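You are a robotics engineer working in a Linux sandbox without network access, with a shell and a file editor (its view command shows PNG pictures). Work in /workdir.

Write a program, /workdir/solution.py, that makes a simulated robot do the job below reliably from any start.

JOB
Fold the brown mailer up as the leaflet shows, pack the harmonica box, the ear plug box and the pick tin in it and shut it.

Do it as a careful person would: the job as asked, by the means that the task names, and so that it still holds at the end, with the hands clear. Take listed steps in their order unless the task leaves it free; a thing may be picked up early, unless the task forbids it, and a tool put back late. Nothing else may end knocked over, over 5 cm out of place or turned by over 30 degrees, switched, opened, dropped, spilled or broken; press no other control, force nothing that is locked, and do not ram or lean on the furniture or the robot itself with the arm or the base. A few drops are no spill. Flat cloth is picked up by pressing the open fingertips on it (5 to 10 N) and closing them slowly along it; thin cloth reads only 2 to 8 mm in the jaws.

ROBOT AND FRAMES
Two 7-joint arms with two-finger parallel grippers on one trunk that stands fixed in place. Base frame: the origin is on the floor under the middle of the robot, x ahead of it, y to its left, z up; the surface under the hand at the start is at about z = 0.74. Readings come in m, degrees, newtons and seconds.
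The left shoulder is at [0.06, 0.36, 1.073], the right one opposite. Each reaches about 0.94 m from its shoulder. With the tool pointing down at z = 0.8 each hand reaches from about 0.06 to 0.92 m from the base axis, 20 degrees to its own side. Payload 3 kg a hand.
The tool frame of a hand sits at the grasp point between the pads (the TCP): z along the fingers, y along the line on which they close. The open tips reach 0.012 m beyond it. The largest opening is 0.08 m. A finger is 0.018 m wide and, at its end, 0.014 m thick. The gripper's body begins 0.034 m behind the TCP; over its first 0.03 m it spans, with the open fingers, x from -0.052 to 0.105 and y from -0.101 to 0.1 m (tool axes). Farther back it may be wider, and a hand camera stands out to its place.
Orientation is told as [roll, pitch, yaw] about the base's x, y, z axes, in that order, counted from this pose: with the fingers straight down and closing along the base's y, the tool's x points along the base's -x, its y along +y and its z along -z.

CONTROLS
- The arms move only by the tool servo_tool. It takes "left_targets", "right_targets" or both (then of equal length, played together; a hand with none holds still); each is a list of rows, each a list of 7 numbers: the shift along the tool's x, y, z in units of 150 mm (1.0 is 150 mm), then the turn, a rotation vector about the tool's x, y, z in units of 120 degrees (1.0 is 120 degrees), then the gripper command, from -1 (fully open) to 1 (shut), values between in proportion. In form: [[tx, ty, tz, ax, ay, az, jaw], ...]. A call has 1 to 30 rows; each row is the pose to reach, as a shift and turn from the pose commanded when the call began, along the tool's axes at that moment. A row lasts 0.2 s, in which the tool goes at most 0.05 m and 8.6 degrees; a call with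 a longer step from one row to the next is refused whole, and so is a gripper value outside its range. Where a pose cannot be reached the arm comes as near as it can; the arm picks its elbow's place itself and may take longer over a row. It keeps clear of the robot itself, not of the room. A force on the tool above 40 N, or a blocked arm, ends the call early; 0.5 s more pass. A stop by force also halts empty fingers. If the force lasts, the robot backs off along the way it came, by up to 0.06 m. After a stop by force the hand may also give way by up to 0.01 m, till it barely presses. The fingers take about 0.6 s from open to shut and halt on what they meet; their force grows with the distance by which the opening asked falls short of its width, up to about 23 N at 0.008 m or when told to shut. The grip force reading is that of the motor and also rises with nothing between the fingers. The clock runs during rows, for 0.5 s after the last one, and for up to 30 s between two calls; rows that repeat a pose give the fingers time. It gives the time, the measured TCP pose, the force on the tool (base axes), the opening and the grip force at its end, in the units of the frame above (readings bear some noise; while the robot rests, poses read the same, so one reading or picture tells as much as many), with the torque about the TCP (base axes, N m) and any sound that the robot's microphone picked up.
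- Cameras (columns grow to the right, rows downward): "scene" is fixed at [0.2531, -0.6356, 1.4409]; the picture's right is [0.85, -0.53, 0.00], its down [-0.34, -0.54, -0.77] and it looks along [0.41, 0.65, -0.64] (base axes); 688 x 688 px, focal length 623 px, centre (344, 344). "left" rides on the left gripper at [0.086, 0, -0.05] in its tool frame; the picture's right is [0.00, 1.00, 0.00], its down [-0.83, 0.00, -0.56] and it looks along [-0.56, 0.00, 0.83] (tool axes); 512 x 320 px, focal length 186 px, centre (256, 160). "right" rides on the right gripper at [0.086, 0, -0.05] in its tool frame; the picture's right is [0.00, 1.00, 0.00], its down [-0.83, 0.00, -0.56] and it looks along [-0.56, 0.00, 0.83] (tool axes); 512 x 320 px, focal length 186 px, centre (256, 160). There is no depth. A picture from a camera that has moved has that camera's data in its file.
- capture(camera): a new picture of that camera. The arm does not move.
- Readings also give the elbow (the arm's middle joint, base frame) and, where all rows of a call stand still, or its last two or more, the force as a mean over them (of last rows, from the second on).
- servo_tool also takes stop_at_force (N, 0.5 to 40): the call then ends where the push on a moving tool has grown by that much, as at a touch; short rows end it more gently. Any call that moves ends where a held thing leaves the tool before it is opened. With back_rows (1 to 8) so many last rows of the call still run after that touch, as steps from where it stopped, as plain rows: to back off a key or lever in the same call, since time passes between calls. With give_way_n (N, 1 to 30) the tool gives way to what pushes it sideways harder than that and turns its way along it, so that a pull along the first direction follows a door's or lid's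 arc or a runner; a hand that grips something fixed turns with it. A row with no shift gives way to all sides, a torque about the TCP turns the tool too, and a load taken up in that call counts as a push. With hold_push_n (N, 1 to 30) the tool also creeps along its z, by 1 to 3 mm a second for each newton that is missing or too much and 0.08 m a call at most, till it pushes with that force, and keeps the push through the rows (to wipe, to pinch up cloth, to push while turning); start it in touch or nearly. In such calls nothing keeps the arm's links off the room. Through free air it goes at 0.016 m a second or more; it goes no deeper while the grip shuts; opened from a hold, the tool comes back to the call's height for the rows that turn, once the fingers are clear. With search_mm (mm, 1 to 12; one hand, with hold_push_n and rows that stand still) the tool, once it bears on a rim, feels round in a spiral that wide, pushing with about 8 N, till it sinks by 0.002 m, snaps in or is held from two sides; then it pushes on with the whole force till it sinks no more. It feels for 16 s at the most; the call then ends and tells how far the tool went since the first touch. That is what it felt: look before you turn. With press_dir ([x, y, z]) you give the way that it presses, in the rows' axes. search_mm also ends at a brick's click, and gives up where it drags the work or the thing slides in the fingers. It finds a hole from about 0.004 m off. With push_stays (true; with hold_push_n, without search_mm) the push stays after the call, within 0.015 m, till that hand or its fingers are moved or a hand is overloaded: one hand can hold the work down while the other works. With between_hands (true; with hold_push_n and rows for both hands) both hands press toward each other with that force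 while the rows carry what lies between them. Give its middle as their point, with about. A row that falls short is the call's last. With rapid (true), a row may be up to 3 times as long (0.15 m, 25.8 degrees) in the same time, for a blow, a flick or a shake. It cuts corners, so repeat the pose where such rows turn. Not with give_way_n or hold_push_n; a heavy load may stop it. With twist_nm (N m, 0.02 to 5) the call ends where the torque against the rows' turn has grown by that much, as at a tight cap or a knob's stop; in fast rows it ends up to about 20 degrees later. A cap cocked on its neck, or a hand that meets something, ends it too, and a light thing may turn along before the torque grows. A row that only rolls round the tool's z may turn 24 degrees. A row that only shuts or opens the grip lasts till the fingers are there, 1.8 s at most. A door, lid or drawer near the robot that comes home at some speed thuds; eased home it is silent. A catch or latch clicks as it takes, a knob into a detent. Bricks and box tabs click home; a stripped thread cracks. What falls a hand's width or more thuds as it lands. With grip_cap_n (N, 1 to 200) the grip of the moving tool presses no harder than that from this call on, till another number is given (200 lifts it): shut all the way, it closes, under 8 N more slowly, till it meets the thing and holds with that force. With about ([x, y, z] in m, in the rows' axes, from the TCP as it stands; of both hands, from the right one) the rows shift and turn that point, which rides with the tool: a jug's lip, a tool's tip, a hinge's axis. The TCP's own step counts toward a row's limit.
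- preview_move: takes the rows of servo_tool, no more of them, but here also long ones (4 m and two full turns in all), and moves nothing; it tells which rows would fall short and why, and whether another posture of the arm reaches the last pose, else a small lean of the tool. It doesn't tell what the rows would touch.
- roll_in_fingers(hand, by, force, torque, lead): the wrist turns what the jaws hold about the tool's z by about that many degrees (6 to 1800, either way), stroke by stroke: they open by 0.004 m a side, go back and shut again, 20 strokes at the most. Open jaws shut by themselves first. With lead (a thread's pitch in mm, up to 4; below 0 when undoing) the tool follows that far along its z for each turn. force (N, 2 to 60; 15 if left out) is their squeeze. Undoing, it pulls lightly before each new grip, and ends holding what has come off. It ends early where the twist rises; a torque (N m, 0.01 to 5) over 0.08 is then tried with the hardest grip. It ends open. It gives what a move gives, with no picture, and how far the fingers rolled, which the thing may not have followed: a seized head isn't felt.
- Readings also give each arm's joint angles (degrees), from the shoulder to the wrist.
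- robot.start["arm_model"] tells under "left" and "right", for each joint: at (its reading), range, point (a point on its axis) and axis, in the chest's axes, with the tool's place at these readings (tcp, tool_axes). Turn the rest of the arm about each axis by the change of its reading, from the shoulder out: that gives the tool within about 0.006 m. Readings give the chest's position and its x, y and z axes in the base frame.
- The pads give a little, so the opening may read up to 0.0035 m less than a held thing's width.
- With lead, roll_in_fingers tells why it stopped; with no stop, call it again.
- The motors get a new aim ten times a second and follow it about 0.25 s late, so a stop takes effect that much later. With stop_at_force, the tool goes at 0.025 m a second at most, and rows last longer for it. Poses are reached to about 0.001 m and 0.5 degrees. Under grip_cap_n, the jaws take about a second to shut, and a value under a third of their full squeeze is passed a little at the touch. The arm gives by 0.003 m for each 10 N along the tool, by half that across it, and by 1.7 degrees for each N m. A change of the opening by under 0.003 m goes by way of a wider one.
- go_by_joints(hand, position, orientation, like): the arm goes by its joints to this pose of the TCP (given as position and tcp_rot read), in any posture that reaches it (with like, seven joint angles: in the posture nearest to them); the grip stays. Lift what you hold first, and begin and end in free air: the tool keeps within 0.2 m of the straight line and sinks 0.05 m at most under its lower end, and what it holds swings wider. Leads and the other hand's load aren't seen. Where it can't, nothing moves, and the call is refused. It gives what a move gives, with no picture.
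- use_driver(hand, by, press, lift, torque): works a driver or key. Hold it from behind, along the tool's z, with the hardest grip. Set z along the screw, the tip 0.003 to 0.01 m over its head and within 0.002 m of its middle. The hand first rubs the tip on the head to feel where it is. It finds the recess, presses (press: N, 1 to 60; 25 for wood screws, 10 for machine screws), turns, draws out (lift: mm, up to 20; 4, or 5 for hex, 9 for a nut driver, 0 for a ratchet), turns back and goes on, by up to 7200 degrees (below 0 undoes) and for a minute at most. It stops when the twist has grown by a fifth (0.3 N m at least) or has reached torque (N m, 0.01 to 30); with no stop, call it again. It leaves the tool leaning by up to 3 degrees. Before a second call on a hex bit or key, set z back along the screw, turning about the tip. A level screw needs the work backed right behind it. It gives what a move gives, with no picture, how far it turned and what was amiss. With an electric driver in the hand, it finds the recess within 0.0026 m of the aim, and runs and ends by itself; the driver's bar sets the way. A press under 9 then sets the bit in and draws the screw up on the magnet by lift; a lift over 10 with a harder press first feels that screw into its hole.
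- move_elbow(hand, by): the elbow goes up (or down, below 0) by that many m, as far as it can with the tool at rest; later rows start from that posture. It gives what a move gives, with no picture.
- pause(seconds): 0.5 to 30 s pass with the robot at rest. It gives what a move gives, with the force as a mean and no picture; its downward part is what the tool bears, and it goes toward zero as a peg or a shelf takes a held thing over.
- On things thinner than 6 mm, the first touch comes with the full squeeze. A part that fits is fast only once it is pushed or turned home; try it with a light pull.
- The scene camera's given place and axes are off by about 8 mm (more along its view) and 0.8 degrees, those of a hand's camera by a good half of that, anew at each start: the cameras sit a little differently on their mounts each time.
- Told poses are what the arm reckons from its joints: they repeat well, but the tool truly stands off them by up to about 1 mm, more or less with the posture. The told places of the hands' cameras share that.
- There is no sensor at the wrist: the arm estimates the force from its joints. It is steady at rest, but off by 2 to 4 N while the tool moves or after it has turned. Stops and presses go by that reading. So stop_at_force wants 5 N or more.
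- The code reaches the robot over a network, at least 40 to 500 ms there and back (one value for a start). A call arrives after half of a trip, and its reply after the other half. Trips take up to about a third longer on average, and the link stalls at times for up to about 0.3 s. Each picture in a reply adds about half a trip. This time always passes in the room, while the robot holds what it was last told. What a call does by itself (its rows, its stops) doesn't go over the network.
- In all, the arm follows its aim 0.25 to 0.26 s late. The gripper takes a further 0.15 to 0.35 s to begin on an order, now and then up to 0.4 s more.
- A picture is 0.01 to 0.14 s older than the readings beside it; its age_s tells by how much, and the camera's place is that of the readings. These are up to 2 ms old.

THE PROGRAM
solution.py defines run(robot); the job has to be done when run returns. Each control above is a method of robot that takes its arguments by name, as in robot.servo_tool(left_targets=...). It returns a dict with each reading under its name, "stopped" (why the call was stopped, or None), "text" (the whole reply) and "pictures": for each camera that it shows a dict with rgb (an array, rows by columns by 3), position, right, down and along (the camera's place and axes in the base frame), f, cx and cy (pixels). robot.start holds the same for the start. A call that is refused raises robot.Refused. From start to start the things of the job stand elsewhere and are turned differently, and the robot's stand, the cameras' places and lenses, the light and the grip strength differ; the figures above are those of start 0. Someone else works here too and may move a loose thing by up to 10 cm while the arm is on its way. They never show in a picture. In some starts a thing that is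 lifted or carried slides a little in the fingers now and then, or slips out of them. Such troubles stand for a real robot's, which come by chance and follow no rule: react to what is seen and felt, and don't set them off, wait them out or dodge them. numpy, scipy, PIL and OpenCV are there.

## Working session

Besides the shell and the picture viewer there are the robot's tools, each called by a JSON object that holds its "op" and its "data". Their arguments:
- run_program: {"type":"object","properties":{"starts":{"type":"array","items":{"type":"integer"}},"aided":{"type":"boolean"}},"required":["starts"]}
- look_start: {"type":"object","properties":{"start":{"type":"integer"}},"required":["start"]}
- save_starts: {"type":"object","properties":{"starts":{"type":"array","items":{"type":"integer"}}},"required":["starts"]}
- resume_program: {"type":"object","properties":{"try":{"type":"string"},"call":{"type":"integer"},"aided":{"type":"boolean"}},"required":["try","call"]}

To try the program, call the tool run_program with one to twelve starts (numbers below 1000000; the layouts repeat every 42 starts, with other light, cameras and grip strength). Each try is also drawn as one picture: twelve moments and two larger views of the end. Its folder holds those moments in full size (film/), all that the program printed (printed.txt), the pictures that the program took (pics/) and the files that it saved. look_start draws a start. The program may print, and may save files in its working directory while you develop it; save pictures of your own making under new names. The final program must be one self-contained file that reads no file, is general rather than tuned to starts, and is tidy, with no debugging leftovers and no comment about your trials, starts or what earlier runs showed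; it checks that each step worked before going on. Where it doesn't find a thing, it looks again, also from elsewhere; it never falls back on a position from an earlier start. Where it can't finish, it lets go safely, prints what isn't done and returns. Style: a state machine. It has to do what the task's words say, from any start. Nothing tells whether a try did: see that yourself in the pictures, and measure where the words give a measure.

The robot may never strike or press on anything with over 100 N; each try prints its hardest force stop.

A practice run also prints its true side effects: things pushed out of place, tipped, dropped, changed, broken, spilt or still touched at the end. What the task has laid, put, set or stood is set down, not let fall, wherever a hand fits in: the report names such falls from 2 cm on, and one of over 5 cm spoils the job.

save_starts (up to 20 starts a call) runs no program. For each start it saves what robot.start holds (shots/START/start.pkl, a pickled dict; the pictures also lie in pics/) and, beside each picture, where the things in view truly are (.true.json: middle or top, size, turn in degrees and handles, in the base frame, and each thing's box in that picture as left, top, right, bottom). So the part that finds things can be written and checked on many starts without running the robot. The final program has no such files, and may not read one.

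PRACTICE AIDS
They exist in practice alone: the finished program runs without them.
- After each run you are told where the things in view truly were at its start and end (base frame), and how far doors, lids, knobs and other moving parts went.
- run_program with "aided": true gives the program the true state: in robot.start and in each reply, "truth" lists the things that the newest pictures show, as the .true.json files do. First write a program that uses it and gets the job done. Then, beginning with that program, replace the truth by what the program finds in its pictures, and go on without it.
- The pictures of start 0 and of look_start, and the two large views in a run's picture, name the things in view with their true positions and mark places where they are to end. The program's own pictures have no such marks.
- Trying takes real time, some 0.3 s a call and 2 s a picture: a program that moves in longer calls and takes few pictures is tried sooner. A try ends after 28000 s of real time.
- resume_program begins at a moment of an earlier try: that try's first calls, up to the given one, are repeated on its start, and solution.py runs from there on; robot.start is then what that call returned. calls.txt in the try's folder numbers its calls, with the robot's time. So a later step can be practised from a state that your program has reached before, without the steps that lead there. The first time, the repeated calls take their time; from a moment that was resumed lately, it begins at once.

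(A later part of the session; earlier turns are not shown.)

View /workdir/v/a.png

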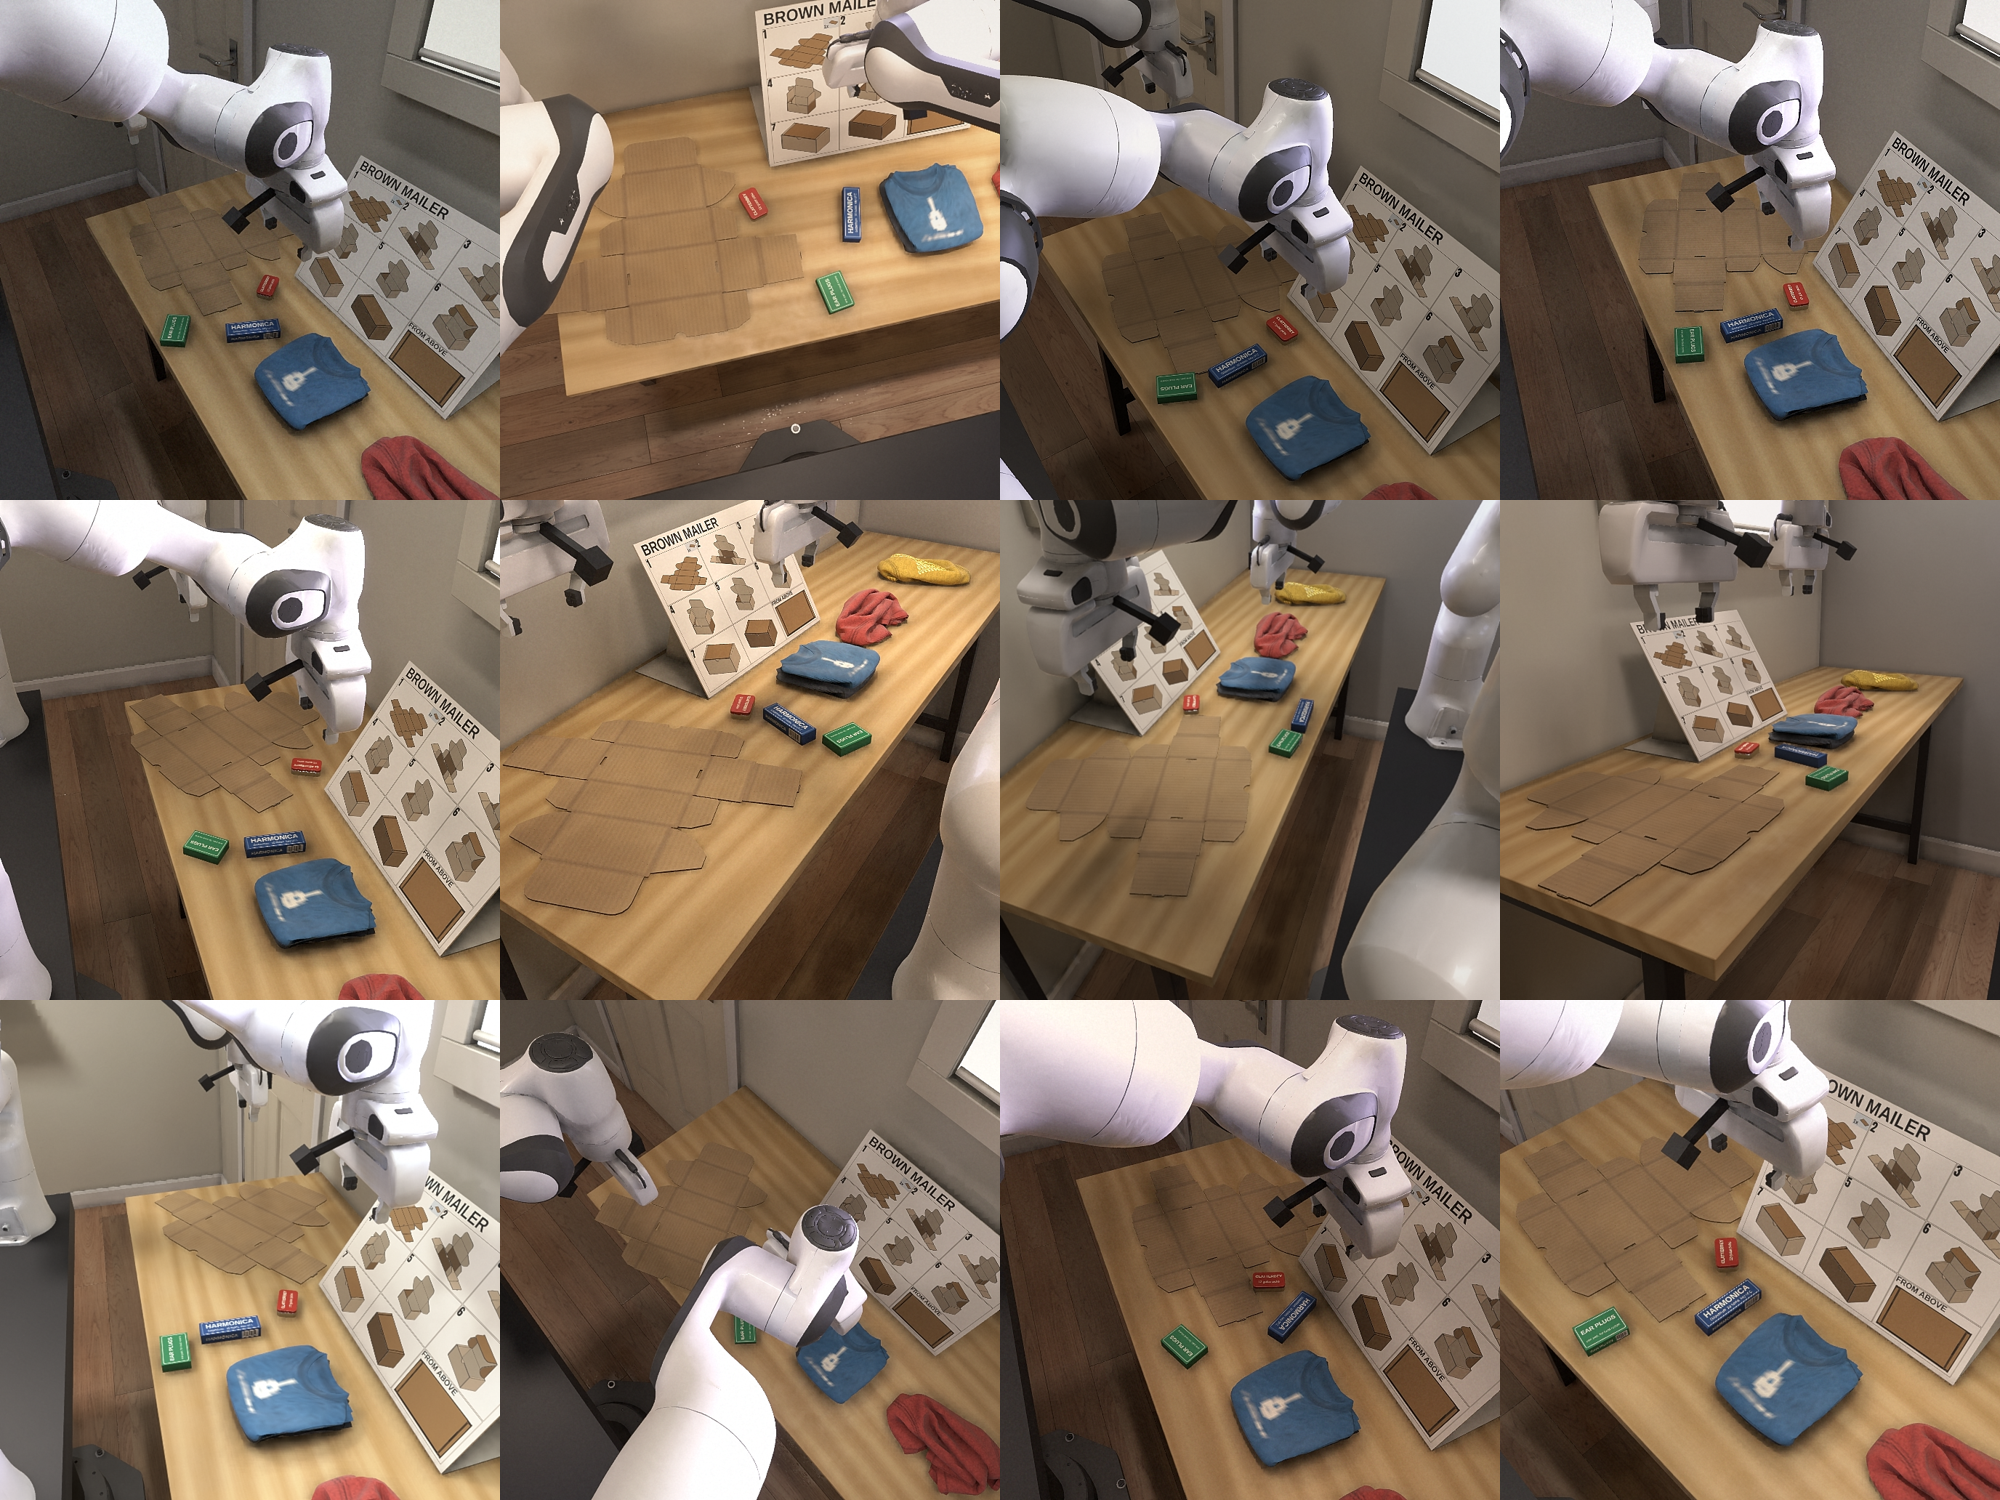

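```bash
cd /workdir; python3 - <<'E'
import pickle,numpy as np,cv2
from PIL import Image
d=pickle.load(open(f'shots/11/start.pkl','rb'))
im=d['pictures']['scene']['rgb'][100:520,300:688]
Image.fromarray(im).resize((388*3,420*3),Image.LANCZOS).save('v/a.png')
E
```

```text
(no output)
```

View /workdir/v/a.png

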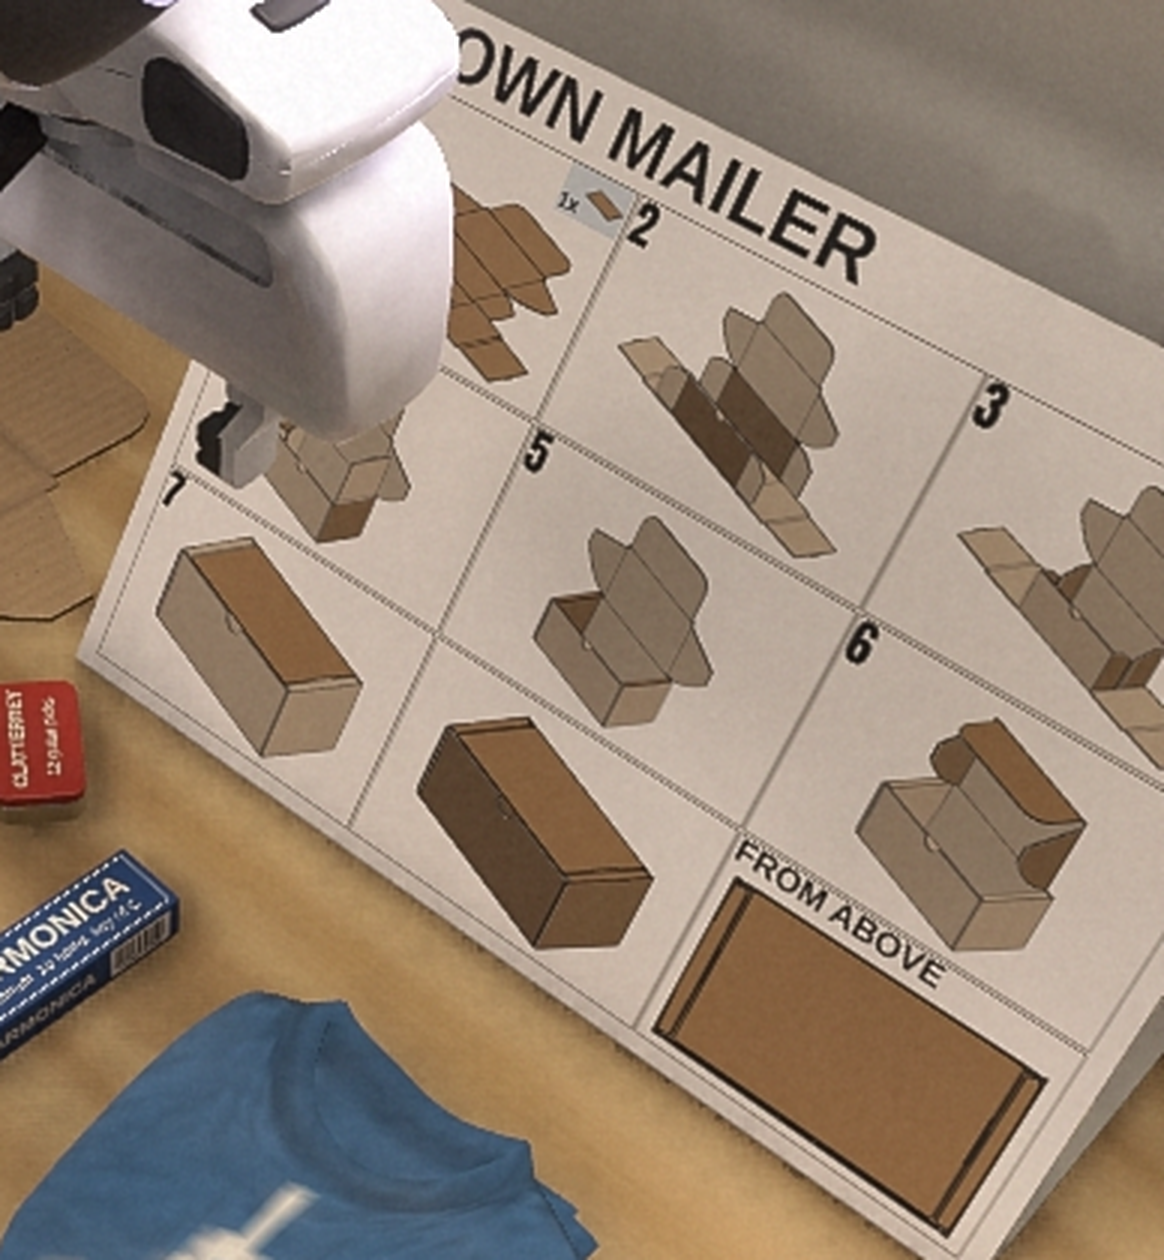

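```bash
mkdir -p /workdir/dev; cd /workdir; cat > dev/base.py <<'E'
import numpy as np, pickle
from scipy.spatial.transform import Rotation as Rot, Slerp
np.set_printoptions(precision=4,suppress=True,linewidth=200)
R0=np.diag([-1.,1.,-1.])
def rot_of(rpy): return Rot.from_euler('xyz',rpy,degrees=True).as_matrix()@R0
def rpy_of(R): return Rot.from_matrix(R@R0.T).as_euler('xyz',degrees=True)
def rax(ax,deg):
    ax=np.array(ax,float); return Rot.from_rotvec(ax/np.linalg.norm(ax)*np.radians(deg)).as_matrix()
def rx(d): return rax([1,0,0],d)
def ry(d): return rax([0,1,0],d)
def rz(d): return rax([0,0,1],d)
class Arms:
    def __init__(s,robot):
        s.r=robot; s.last=robot.start; s.cmd={}; s.jaw={}; s.T={}
        for h in('left','right'):
            s.sync(h); s.jaw[h]=1-2*min(1,max(0,s.last[h+'_grip_width']/0.08))
        s.note(robot.start); s.n=0
    def note(s,rep):
        s.last={**s.last,**rep}
        for t in (rep.get('truth') or []):
            if isinstance(t,dict): s.T[t['name']]=t
    def meas(s,h): return np.array(s.last[h+'_position']),rot_of(s.last[h+'_tcp_rot'])
    def sync(s,h): s.cmd[h]=s.meas(h)
    def move(s,left=None,right=None,v=0.04,w=8,**kw):
        P={h:x for h,x in(('left',left),('right',right)) if x}
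        n=max(len(x) for x in P.values())
        rows={h:[] for h in P}; cur={h:(*s.cmd[h],s.jaw[h]) for h in P}
        for i in range(n):
            nxt={}
            for h,x in P.items():
                wp=x[min(i,len(x)-1)]
                nxt[h]=(np.array(wp[0],float) if wp[0] is not None else cur[h][0],wp[1] if wp[1] is not None else cur[h][1],wp[2] if len(wp)>2 else cur[h][2])
            k=max(1,*[int(np.ceil(max(np.linalg.norm(nxt[h][0]-cur[h][0])/v,np.degrees(Rot.from_matrix(cur[h][1].T@nxt[h][1]).magnitude())/w)-1e-9)) for h in P])
            for h in P:
                rv=Rot.from_matrix(cur[h][1].T@nxt[h][1]).as_rotvec()
                for j in range(1,k+1):
                    rows[h].append((cur[h][0]+(nxt[h][0]-cur[h][0])*j/k,cur[h][1]@Rot.from_rotvec(rv*j/k).as_matrix(),nxt[h][2]))
            cur=nxt
        N=len(next(iter(rows.values())))
        for a in range(0,N,30):
            args={}
            for h in P:
                p0,Rr=s.cmd[h]
                args[h+'_targets']=[[*map(float,Rr.T@(p-p0)/0.15),*map(float,np.degrees(Rot.from_matrix(Rr.T@R).as_rotvec())/120),float(j)] for p,R,j in rows[h][a:a+30]]
            rep=s.r.servo_tool(**args,**kw); s.note(rep); s.n+=1
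            for h in P:
                p,R,j=rows[h][min(a+29,N-1)]; s.cmd[h]=(p,R); s.jaw[h]=j
            if rep['stopped']:
                print('STOP',s.n,rep['stopped'])
                for h in P: s.sync(h)
                break
        return rep
    def snap(s,cam,name=None):
        rep=s.r.capture(camera=cam); s.note(rep); s.n+=1
        if name: pickle.dump({**{k:v for k,v in s.last.items() if k!='pictures'},'pic':rep['pictures'][cam]},open(name+'.pkl','wb'))
        return rep
    def show(s,h,tag=''):
        p,R=s.meas(h); print(s.n,tag,h,'t',s.last['t'],'pos',p,'err mm',(p-s.cmd[h][0])*1000,'ang',np.degrees(Rot.from_matrix(R@s.cmd[h][1].T).as_rotvec()).round(2),'F',s.last[h+'_wrist_force'],'w',s.last[h+'_grip_width'])
E
cat > dev/e1.py <<'E'
def run(robot):
    A=Arms(robot)
    print(robot.start.get('truth'))
    c=np.array(A.T['brown mailer']['centre'])
    Rd=ry(34)@R0
    def campose(p,R): return np.array(p)-R@np.array([0.086,0,-0.05])
    rep=A.move(right=[([0.4,-0.35,1.05],R0)],left=[(campose(c+[0.08,0,0.33],Rd),Rd)])
    print(rep['text']); print(rep.keys(), rep.get('pictures',{}).keys()); print(len(rep.get('truth',[])))
    A.show('left'); A.snap('left','top'); A.snap('scene','scene')
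    i=0
    for dx in(-0.07,0.05,0.2):
        for dy in(-0.1,0.1):
            A.move(left=[(campose(c+[dx,dy,0.17],Rd),Rd)]); A.show('left'); A.snap('left',f'near{i}'); i+=1
    A.move(left=[([0.45,0.15,1.0],R0)])
    # look at left hand with right camera
    def lookat(p,t):
        z=np.array(t)-p; z/=np.linalg.norm(z); r=np.cross(z,[0,0,1.]); r/=np.linalg.norm(r); r=-r; d=np.cross(z,r)
        C=np.array([[0,1,0],[-0.8266,0,-0.5628],[-0.5628,0,0.8266]]).T
        R=np.c_[r,d,z]@C.T
        return campose(p,R),R
    p,R=lookat(np.array([0.45,-0.02,1.02]),[0.45,0.15,0.98])
    A.move(right=[(p,R)]); A.show('right'); A.snap('right','hand0'); 
    A.move(left=[([0.45,0.15,1.0],rz(-90)@R0)]); A.show('left'); A.snap('right','hand1')
    A.move(left=[(None,None,1)]); A.show('left'); A.snap('right','hand2'); A.snap('scene','scene2')
E
cat dev/base.py dev/e1.py > solution.py
```

```text
(no output)
```

{"op": "run_program", "data": {"starts": [1], "aided": true}}

```text
start 1: the program ran to its end; ended at 34 s after 23 calls; force stops 0; side effects: none; picture: runs/003_start1/film.png
truly, at the start (base frame, m): brown mailer middle [0.528, 0.211, 0.741], turned -94.0 degrees; harmonica box middle [0.567, -0.143, 0.751], turned -15.0 degrees; brown mailer inside top [0.532, 0.21, 0.743], turned -94.0 degrees; ear plug box middle [0.426, -0.072, 0.749], turned 8.0 degrees; pick tin middle [0.629, 0.036, 0.748], turned 16.0 degrees; mailer leaflet middle [0.799, -0.225, 0.873], turned -90.0 degrees; folded blue baby shirt middle [0.545, -0.295, 0.77], turned -89.0 degrees; folded grey baby shirt middle [0.553, -0.292, 0.75], turned -91.0 degrees; brown mailer left back ear middle [0.619, 0.311, 0.741], turned to 0.0 degrees (shut 90.0, open 0.0);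 brown mailer left outer wall middle [0.537, 0.335, 0.741], turned to -0.0 degrees (shut 90.0, open 0.0); brown mailer left wall top middle [0.539, 0.375, 0.741], turned to -0.0 degrees (shut 90.0, open 0.0); brown mailer left inner wall middle [0.542, 0.414, 0.741], turned to -0.0 degrees (shut 90.0, open 0.0); brown mailer left lid wing middle [0.703, 0.302, 0.741], turned to 0.0 degrees (shut 90.0, open 0.0); brown mailer back wall middle [0.614, 0.205, 0.741], turned to -0.0 degrees (shut 90.0, open 0.0); brown mailer left front ear middle [0.452, 0.323, 0.741], turned to -0.0 degrees (shut 90.0, open 0.0); brown mailer lid middle [0.697, 0.199, 0.741], turned to -0.0 degrees (shut 90.0, open 0.0)
truly, at the end (base frame, m): brown mailer middle [0.528, 0.211, 0.741], turned -94.0 degrees; brown mailer inside top [0.532, 0.21, 0.743], turned -94.0 degrees; ear plug box middle [0.426, -0.072, 0.749], turned 8.0 degrees; pick tin middle [0.629, 0.036, 0.748], turned 16.0 degrees; brown mailer front wall middle [0.443, 0.216, 0.741], turned to -0.0 degrees (shut 90.0, open 0.0); brown mailer left front ear middle [0.452, 0.323, 0.741], turned to -0.0 degrees (shut 90.0, open 0.0); brown mailer right front ear middle [0.437, 0.11, 0.741], turned to -0.0 degrees (shut 90.0, open 0.0); brown mailer right outer wall middle [0.519, 0.086, 0.741], turned to -0.0 degrees (shut 90.0, open 0.0); brown mailer right wall top middle [0.517, 0.046, 0.741], turned to 0.0 degrees (shut 90.0, open 0.0); brown mailer right inner wall middle [0.514, 0.007, 0.741], turned to 0.0 degrees (shut 90.0, open 0.0); brown mailer left outer wall middle [0.537, 0.335, 0.741], turned to -0.0 degrees (shut 90.0, open 0.0); brown mailer left wall top middle [0.539, 0.375, 0.741], turned to -0.0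 degrees (shut 90.0, open 0.0); brown mailer right back ear middle [0.605, 0.099, 0.741], turned to 0.0 degrees (shut 90.0, open 0.0); brown mailer back wall middle [0.614, 0.205, 0.741], turned to -0.0 degrees (shut 90.0, open 0.0); brown mailer left back ear middle [0.619, 0.311, 0.741], turned to 0.0 degrees (shut 90.0, open 0.0); brown mailer left inner wall middle [0.542, 0.414, 0.741], turned to -0.0 degrees (shut 90.0, open 0.0)
truly, parts that move: brown mailer left back ear turns from 90 (shut) to 0 (open) degrees: 0 at the start, 0 to 0 on the way, 0 at the end; brown mailer left outer wall turns from 90 (shut) to 0 (open) degrees: -0 at the start, -0 to -0 on the way, -0 at the end; brown mailer left wall top turns from 90 (shut) to 0 (open) degrees: -0 at the start, -0 to -0 on the way, -0 at the end; brown mailer left inner wall turns from 90 (shut) to 0 (open) degrees: -0 at the start, -0 to -0 on the way, -0 at the end; brown mailer left lid wing turns from 90 (shut) to 0 (open) degrees: 0 at the start, 0 to 0 on the way, 0 at the end; brown mailer back wall turns from 90 (shut) to 0 (open) degrees: -0 at the start, -0 to -0 on the way, -0 at the end; brown mailer left front ear turns from 90 (shut) to 0 (open) degrees: -0 at the start, -0 to -0 on the way, -0 at the end; brown mailer lid turns from 90 (shut) to 0 (open) degrees: -0 at the start, -0 to -0 on the way, -0 at the end
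124, 0.9821]
left_tcp_rot: [0.0, 33.9, 0.1]
left_wrist_force: [1.5, 0.2, -1.4]
left_moment: [-0.09, 0.23, -0.01]
left_grip_width: 0.08
left_grasp_force: 0.0
left_joint angles: [8.0, 38.7, 5.2, 73.3, 4.1, 101.2, 12.7]
left_elbow: [0.3181, 0.3162, 1.2681]
right_position: [0.401, -0.3492, 1.0504]
right_tcp_rot: [0.0, 0.0, -0.1]
right_wrist_force: [0.4, 0.8, 0.2]
right_moment: [0.17, -0.11, -0.25]
right_grip_width: 0.08
right_grasp_force: 0.0
right_joint angles: [4.4, -36.5, -2.4, 156.2, -1.6, 60.3, 3.3]
right_elbow: [-0.0611, -0.3731, 1.3758]
left joints allow a turn about the tool's z of: [250.0, -110.0]
right joints allow a turn about the tool's z of: [170.0, -260.0]
chest position: [-0.0001, 0.0001, 1.0729]
chest axes: [[1.0, 0.0, 0.0], [0.0, 1.0, 0.0], [0.0, 0.0, 1.0]]
dict_keys(['stopped', 'text', 't', 'left_position', 'left_tcp_rot', 'left_wrist_force', 'left_moment', 'left_grip_width', 'left_grasp_force', 'left_joint angles', 'left_elbow', 'right_position', 'right_tcp_rot', 'right_wrist_force', 'right_moment', 'right_grip_width', 'right_grasp_force', 'right_joint angles', 'right_elbow', "left joints allow a turn about the tool's z of", "right joints allow a turn about the tool's z of", 'chest position', 'chest axes', 'truth', 'pictures']) dict_keys([])
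16
1  left t 3.2 pos [0.6518 0.2124 0.9821] err mm [0.4624 1.4    0.6425] ang [ 0.  -0.1  0.1] F [1.5, 0.2, -1.4] w 0.08
4  left t 6.6 pos [0.5014 0.1111 0.8217] err mm [0.0624 0.1    0.2425] ang [ 0.  -0.2  0.1] F [1.7, -1.7, 0.4] w 0.08
6  left t 8.6 pos [0.5012 0.311  0.8219] err mm [-0.1376  0.      0.4425] ang [-0.17 -0.1   0.01] F [0.0, -0.2, -1.4] w 0.08
8  left t 10.8 pos [0.6215 0.1106 0.8217] err mm [ 0.1624 -0.4     0.2425] ang [ 0.17 -0.1  -0.01] F [0.6, -0.2, 0.9] w 0.08
10  left t 13.5 pos [0.6218 0.3105 0.8215] err mm [ 0.4624 -0.5     0.0425] ang [ 0.  -0.1  0.1] F [0.6, 0.5, 0.1] w 0.08
12  left t 16.4 pos [0.7166 0.1839 0.8214] err mm [-54.7376  72.9     -0.0575] ang [ 0.  -0.2  0.1] F [-1.5, -0.1, -0.4] w 0.08
14  left t 18.7 pos [0.7166 0.3836 0.8215] err mm [-54.7376  72.6      0.0425] ang [-0.17 -0.1   0.11] F [-0.2, -0.5, -0.9] w 0.08
17  right t 26.8 pos [0.4503 0.0768 1.0412] err mm [ 0.3    -0.3822 -0.054 ] ang [0.19 0.07 0.07] F [-2.2, 1.0, 6.1] w 0.08
19  left t 30.2 pos [0.3955 0.2219 0.9994] err mm [-54.5  71.9  -0.6] ang [ 0.1  0.1 -0.1] F [1.0, 0.2, -1.0] w 0.08
21  left t 32.9 pos [0.3955 0.2219 0.9994] err mm [-54.5  71.9  -0.6] ang [0.1 0.1 0.1] F [1.0, 1.2, 0.7] w 0.0
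```

```bash
cd /workdir; ls runs/003_start1 runs/003_start1/*/; cat runs/003_start1/calls.txt | cut -c1-200 | head -30; python3 - <<'E'
import pickle,numpy as np,cv2
from PIL import Image
ims=[pickle.load(open(f'runs/003_start1/{n}.pkl','rb'))['pic']['rgb'] for n in ['top','near0','near3','hand0','hand1','hand2']]
im=np.vstack([np.hstack(ims[i*2:i*2+2]) for i in range(3)])
Image.fromarray(im).resize((1536,1440),Image.LANCZOS).save('v/a.png')
E
```

```text
runs/003_start1:
calls.txt
film
film.png
hand0.pkl
hand1.pkl
hand2.pkl
near0.pkl
near1.pkl
near2.pkl
near3.pkl
near4.pkl
near5.pkl
pics
printed.txt
scene.pkl
scene2.pkl
solution.py
top.pkl

runs/003_start1/film/:
00_0s.png
01_4s.png
02_4s.png
03_9s.png
04_16s.png
05_16s.png
06_23s.png
07_23s.png
08_30s.png
09_33s.png
10_33s.png
11_34s.png

runs/003_start1/pics/:
000_left.json
000_left.png
000_right.json
000_right.png
000_scene.json
000_scene.png
002_left.json
002_left.png
003_scene.json
003_scene.png
005_left.json
005_left.png
007_left.json
007_left.png
010_left.json
010_left.png
012_left.json
012_left.png
015_left.json
015_left.png
017_left.json
017_left.png
021_right.json
021_right.png
024_right.json
024_right.png
026_right.json
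026_right.png
027_scene.json
027_scene.png
1 3.2 s servo_tool
2 3.4 s capture
3 3.7 s capture
4 6.6 s servo_tool
5 6.8 s capture
6 8.6 s servo_tool
7 8.8 s capture
8 10.8 s servo_tool
9 11.0 s capture
10 13.5 s servo_tool
11 13.7 s capture
12 16.4 s servo_tool
13 16.6 s capture
14 18.7 s servo_tool
15 18.9 s capture
16 22.7 s servo_tool
17 26.8 s servo_tool
18 27.0 s capture
19 30.2 s servo_tool
20 30.4 s capture
21 32.9 s servo_tool
22 33.1 s capture
23 33.4 s capture
```

View /workdir/v/a.png

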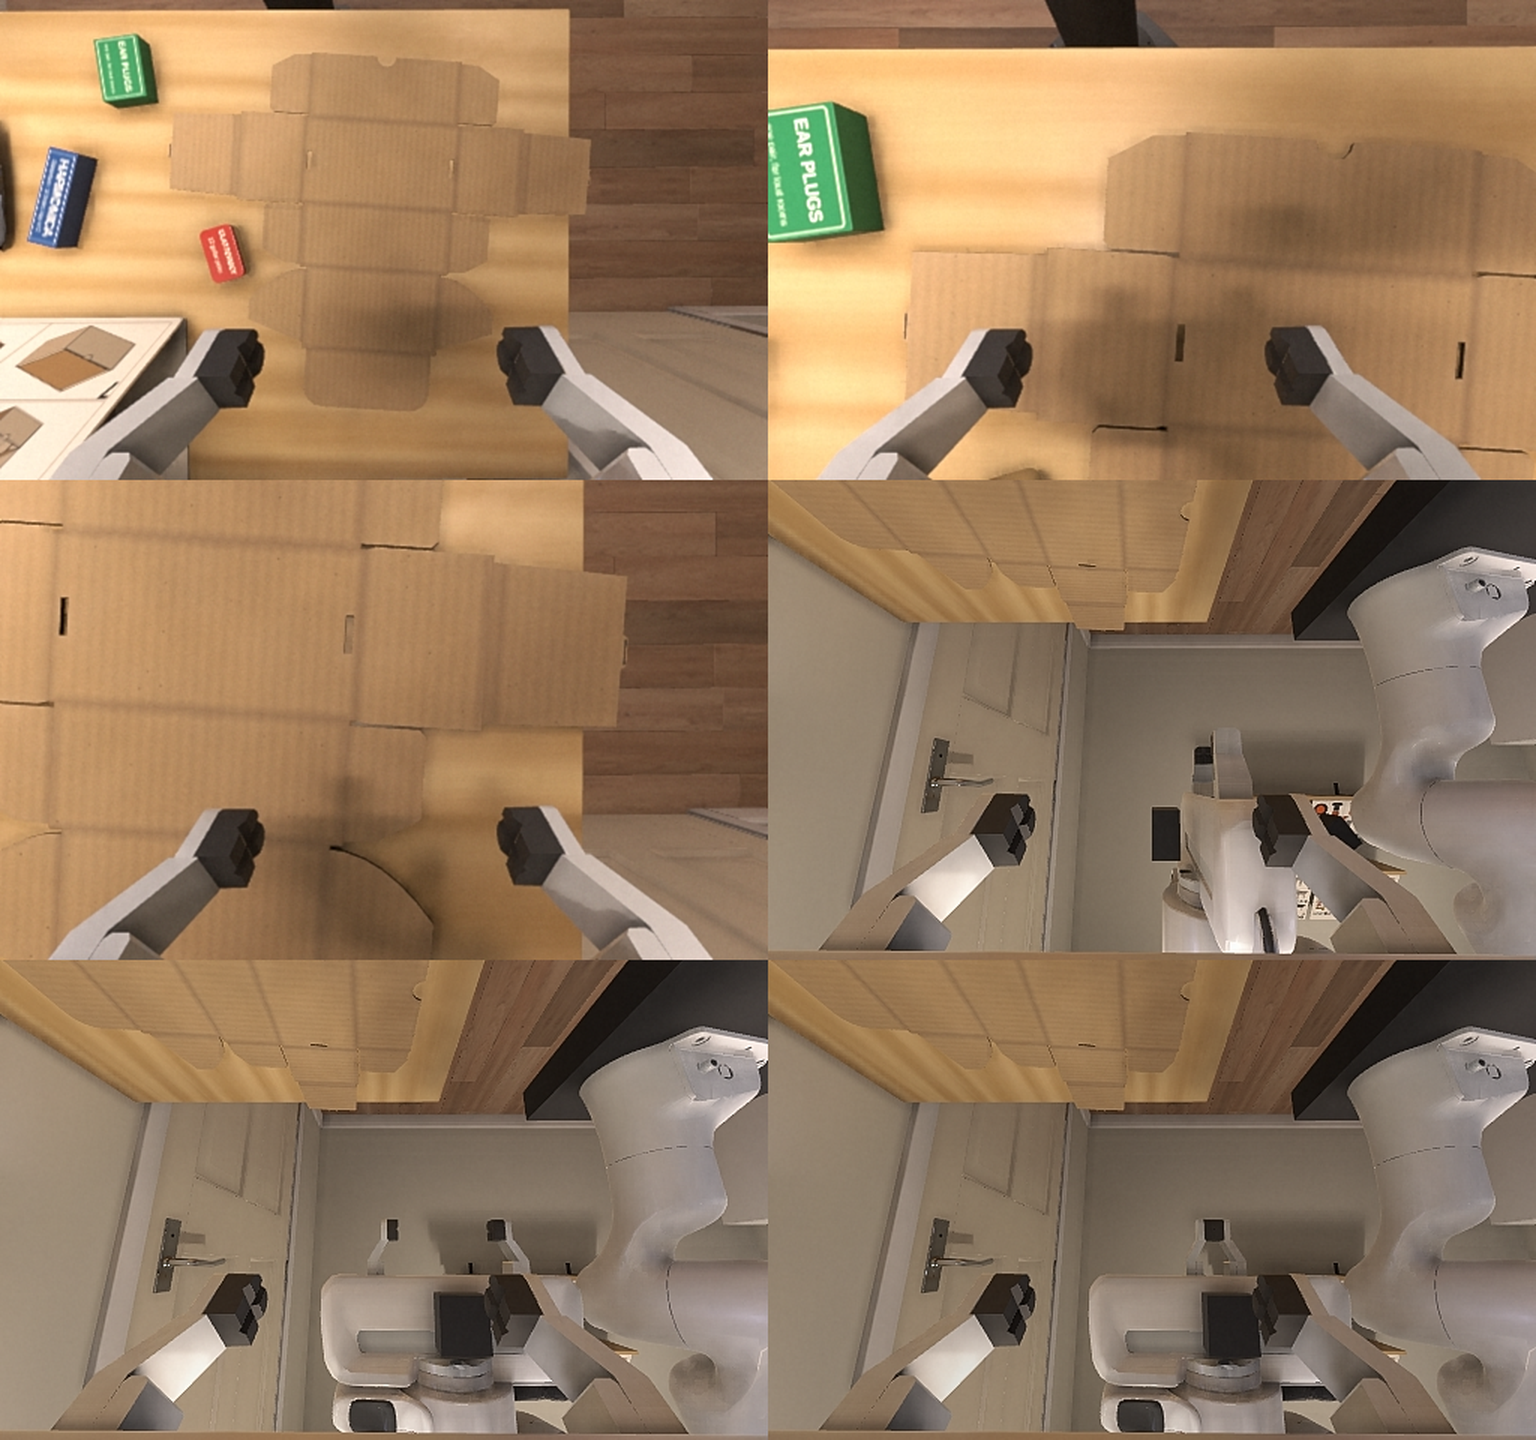

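View /workdir/runs/003_start1/film.png

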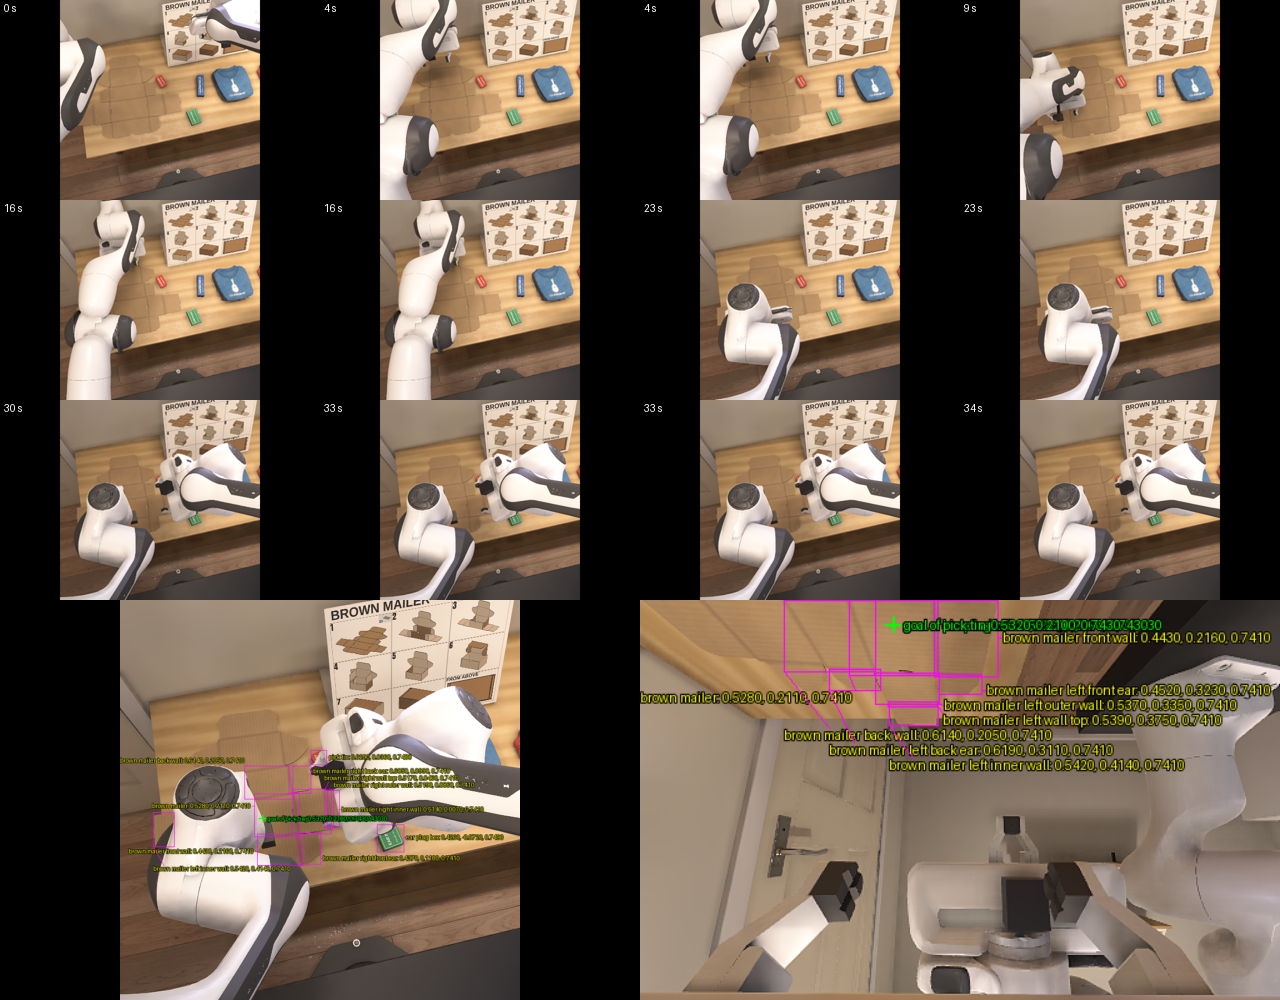

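```bash
cd /workdir; cat > dev/tools.py <<'E'
import pickle,json,glob,numpy as np,cv2
from PIL import Image
def proj(pic,P):
    d=np.asarray(P,float)-pic['position']; z=d@pic['along']
    return np.stack([pic['cx']+pic['f']*(d@pic['right'])/z,pic['cy']+pic['f']*(d@pic['down'])/z],-1),z
def ortho(pic,c,a,xr,yr,res,z=0.743):
    xs=np.arange(xr[1],xr[0],-res); ys=np.arange(yr[1],yr[0],-res)
    X,Y=np.meshgrid(xs,ys,indexing='ij')
    P=np.stack([c[0]+np.cos(a)*X-np.sin(a)*Y,c[1]+np.sin(a)*X+np.cos(a)*Y,0*X+z],-1)
    uv,d=proj(pic,P); uv[d<0]=-9
    return cv2.remap(pic['rgb'],(uv[...,0]-.5).astype('f4'),(uv[...,1]-.5).astype('f4'),cv2.INTER_CUBIC)
def truth(s):
    T={}
    for f in glob.glob(f'/workdir/shots/{s}/pics/*.true.json'):
        for t in json.load(open(f))['things']: T[t['name']]=t
    return T
def start(s): return pickle.load(open(f'/workdir/shots/{s}/start.pkl','rb'))
def loadpic(path):
    p={k:(np.array(v) if isinstance(v,list) else v) for k,v in json.load(open(path[:-4]+'.json')).items()}
    p['rgb']=np.array(Image.open(path).convert('RGB')); return p
def sheet(ims,cols,path='/workdir/v/a.png',labels=None):
    h=max(i.shape[0] for i in ims); w=max(i.shape[1] for i in ims)
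    rows=-(-len(ims)//cols); out=np.zeros((rows*h,cols*w,3),'u1')
    for k,i in enumerate(ims):
        i=np.ascontiguousarray(i).copy()
        if labels: cv2.putText(i,str(labels[k]),(3,14),0,0.5,(0,0,0),3); cv2.putText(i,str(labels[k]),(3,14),0,0.5,(255,255,0),1)
        out[k//cols*h:k//cols*h+i.shape[0],k%cols*w:k%cols*w+i.shape[1]]=i
    Image.fromarray(out).save(path)
E
python3 - <<'E'
import sys; sys.path.insert(0,'dev')
from tools import *
d=pickle.load(open('runs/003_start1/top.pkl','rb'))
T={t['name']:t for t in d['truth']}
c=np.array([0.528,0.2105]); a=np.arctan2(0.414-0.007,0.542-0.514)-np.pi/2
print(np.degrees(a))
res=0.0004
im=ortho(start(1)['pictures']['scene'],c,a,(-0.14,0.30),(-0.26,0.26),res)
im=ortho(d['pic'],c,a,(-0.14,0.30),(-0.26,0.26),res)
im=np.clip((im.astype(float)-90)*1.8,0,255).astype('u1')
for x in range(-140,300,20):
    for y in range(-260,260,20):
        cv2.circle(im,(int((0.26-y/1000)/res),int((0.30-x/1000)/res)),2 if x%100==0 and y%100==0 else 1,(0,0,255),-1)
Image.fromarray(im).save('v/a.png')
ims=[pickle.load(open(f'runs/003_start1/{n}.pkl','rb'))['pic']['rgb'][150:320,190:400] for n in ['hand0','hand1','hand2']]
ims=[cv2.resize(i,None,fx=3,fy=3,interpolation=cv2.INTER_CUBIC) for i in ims]
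ims.append(cv2.resize(start(7)['pictures']['scene']['rgb'][20:190,130:340],None,fx=3,fy=3,interpolation=cv2.INTER_CUBIC))
sheet(ims,2,'v/b.png')
E
```

```text
-3.9355233942336367
```

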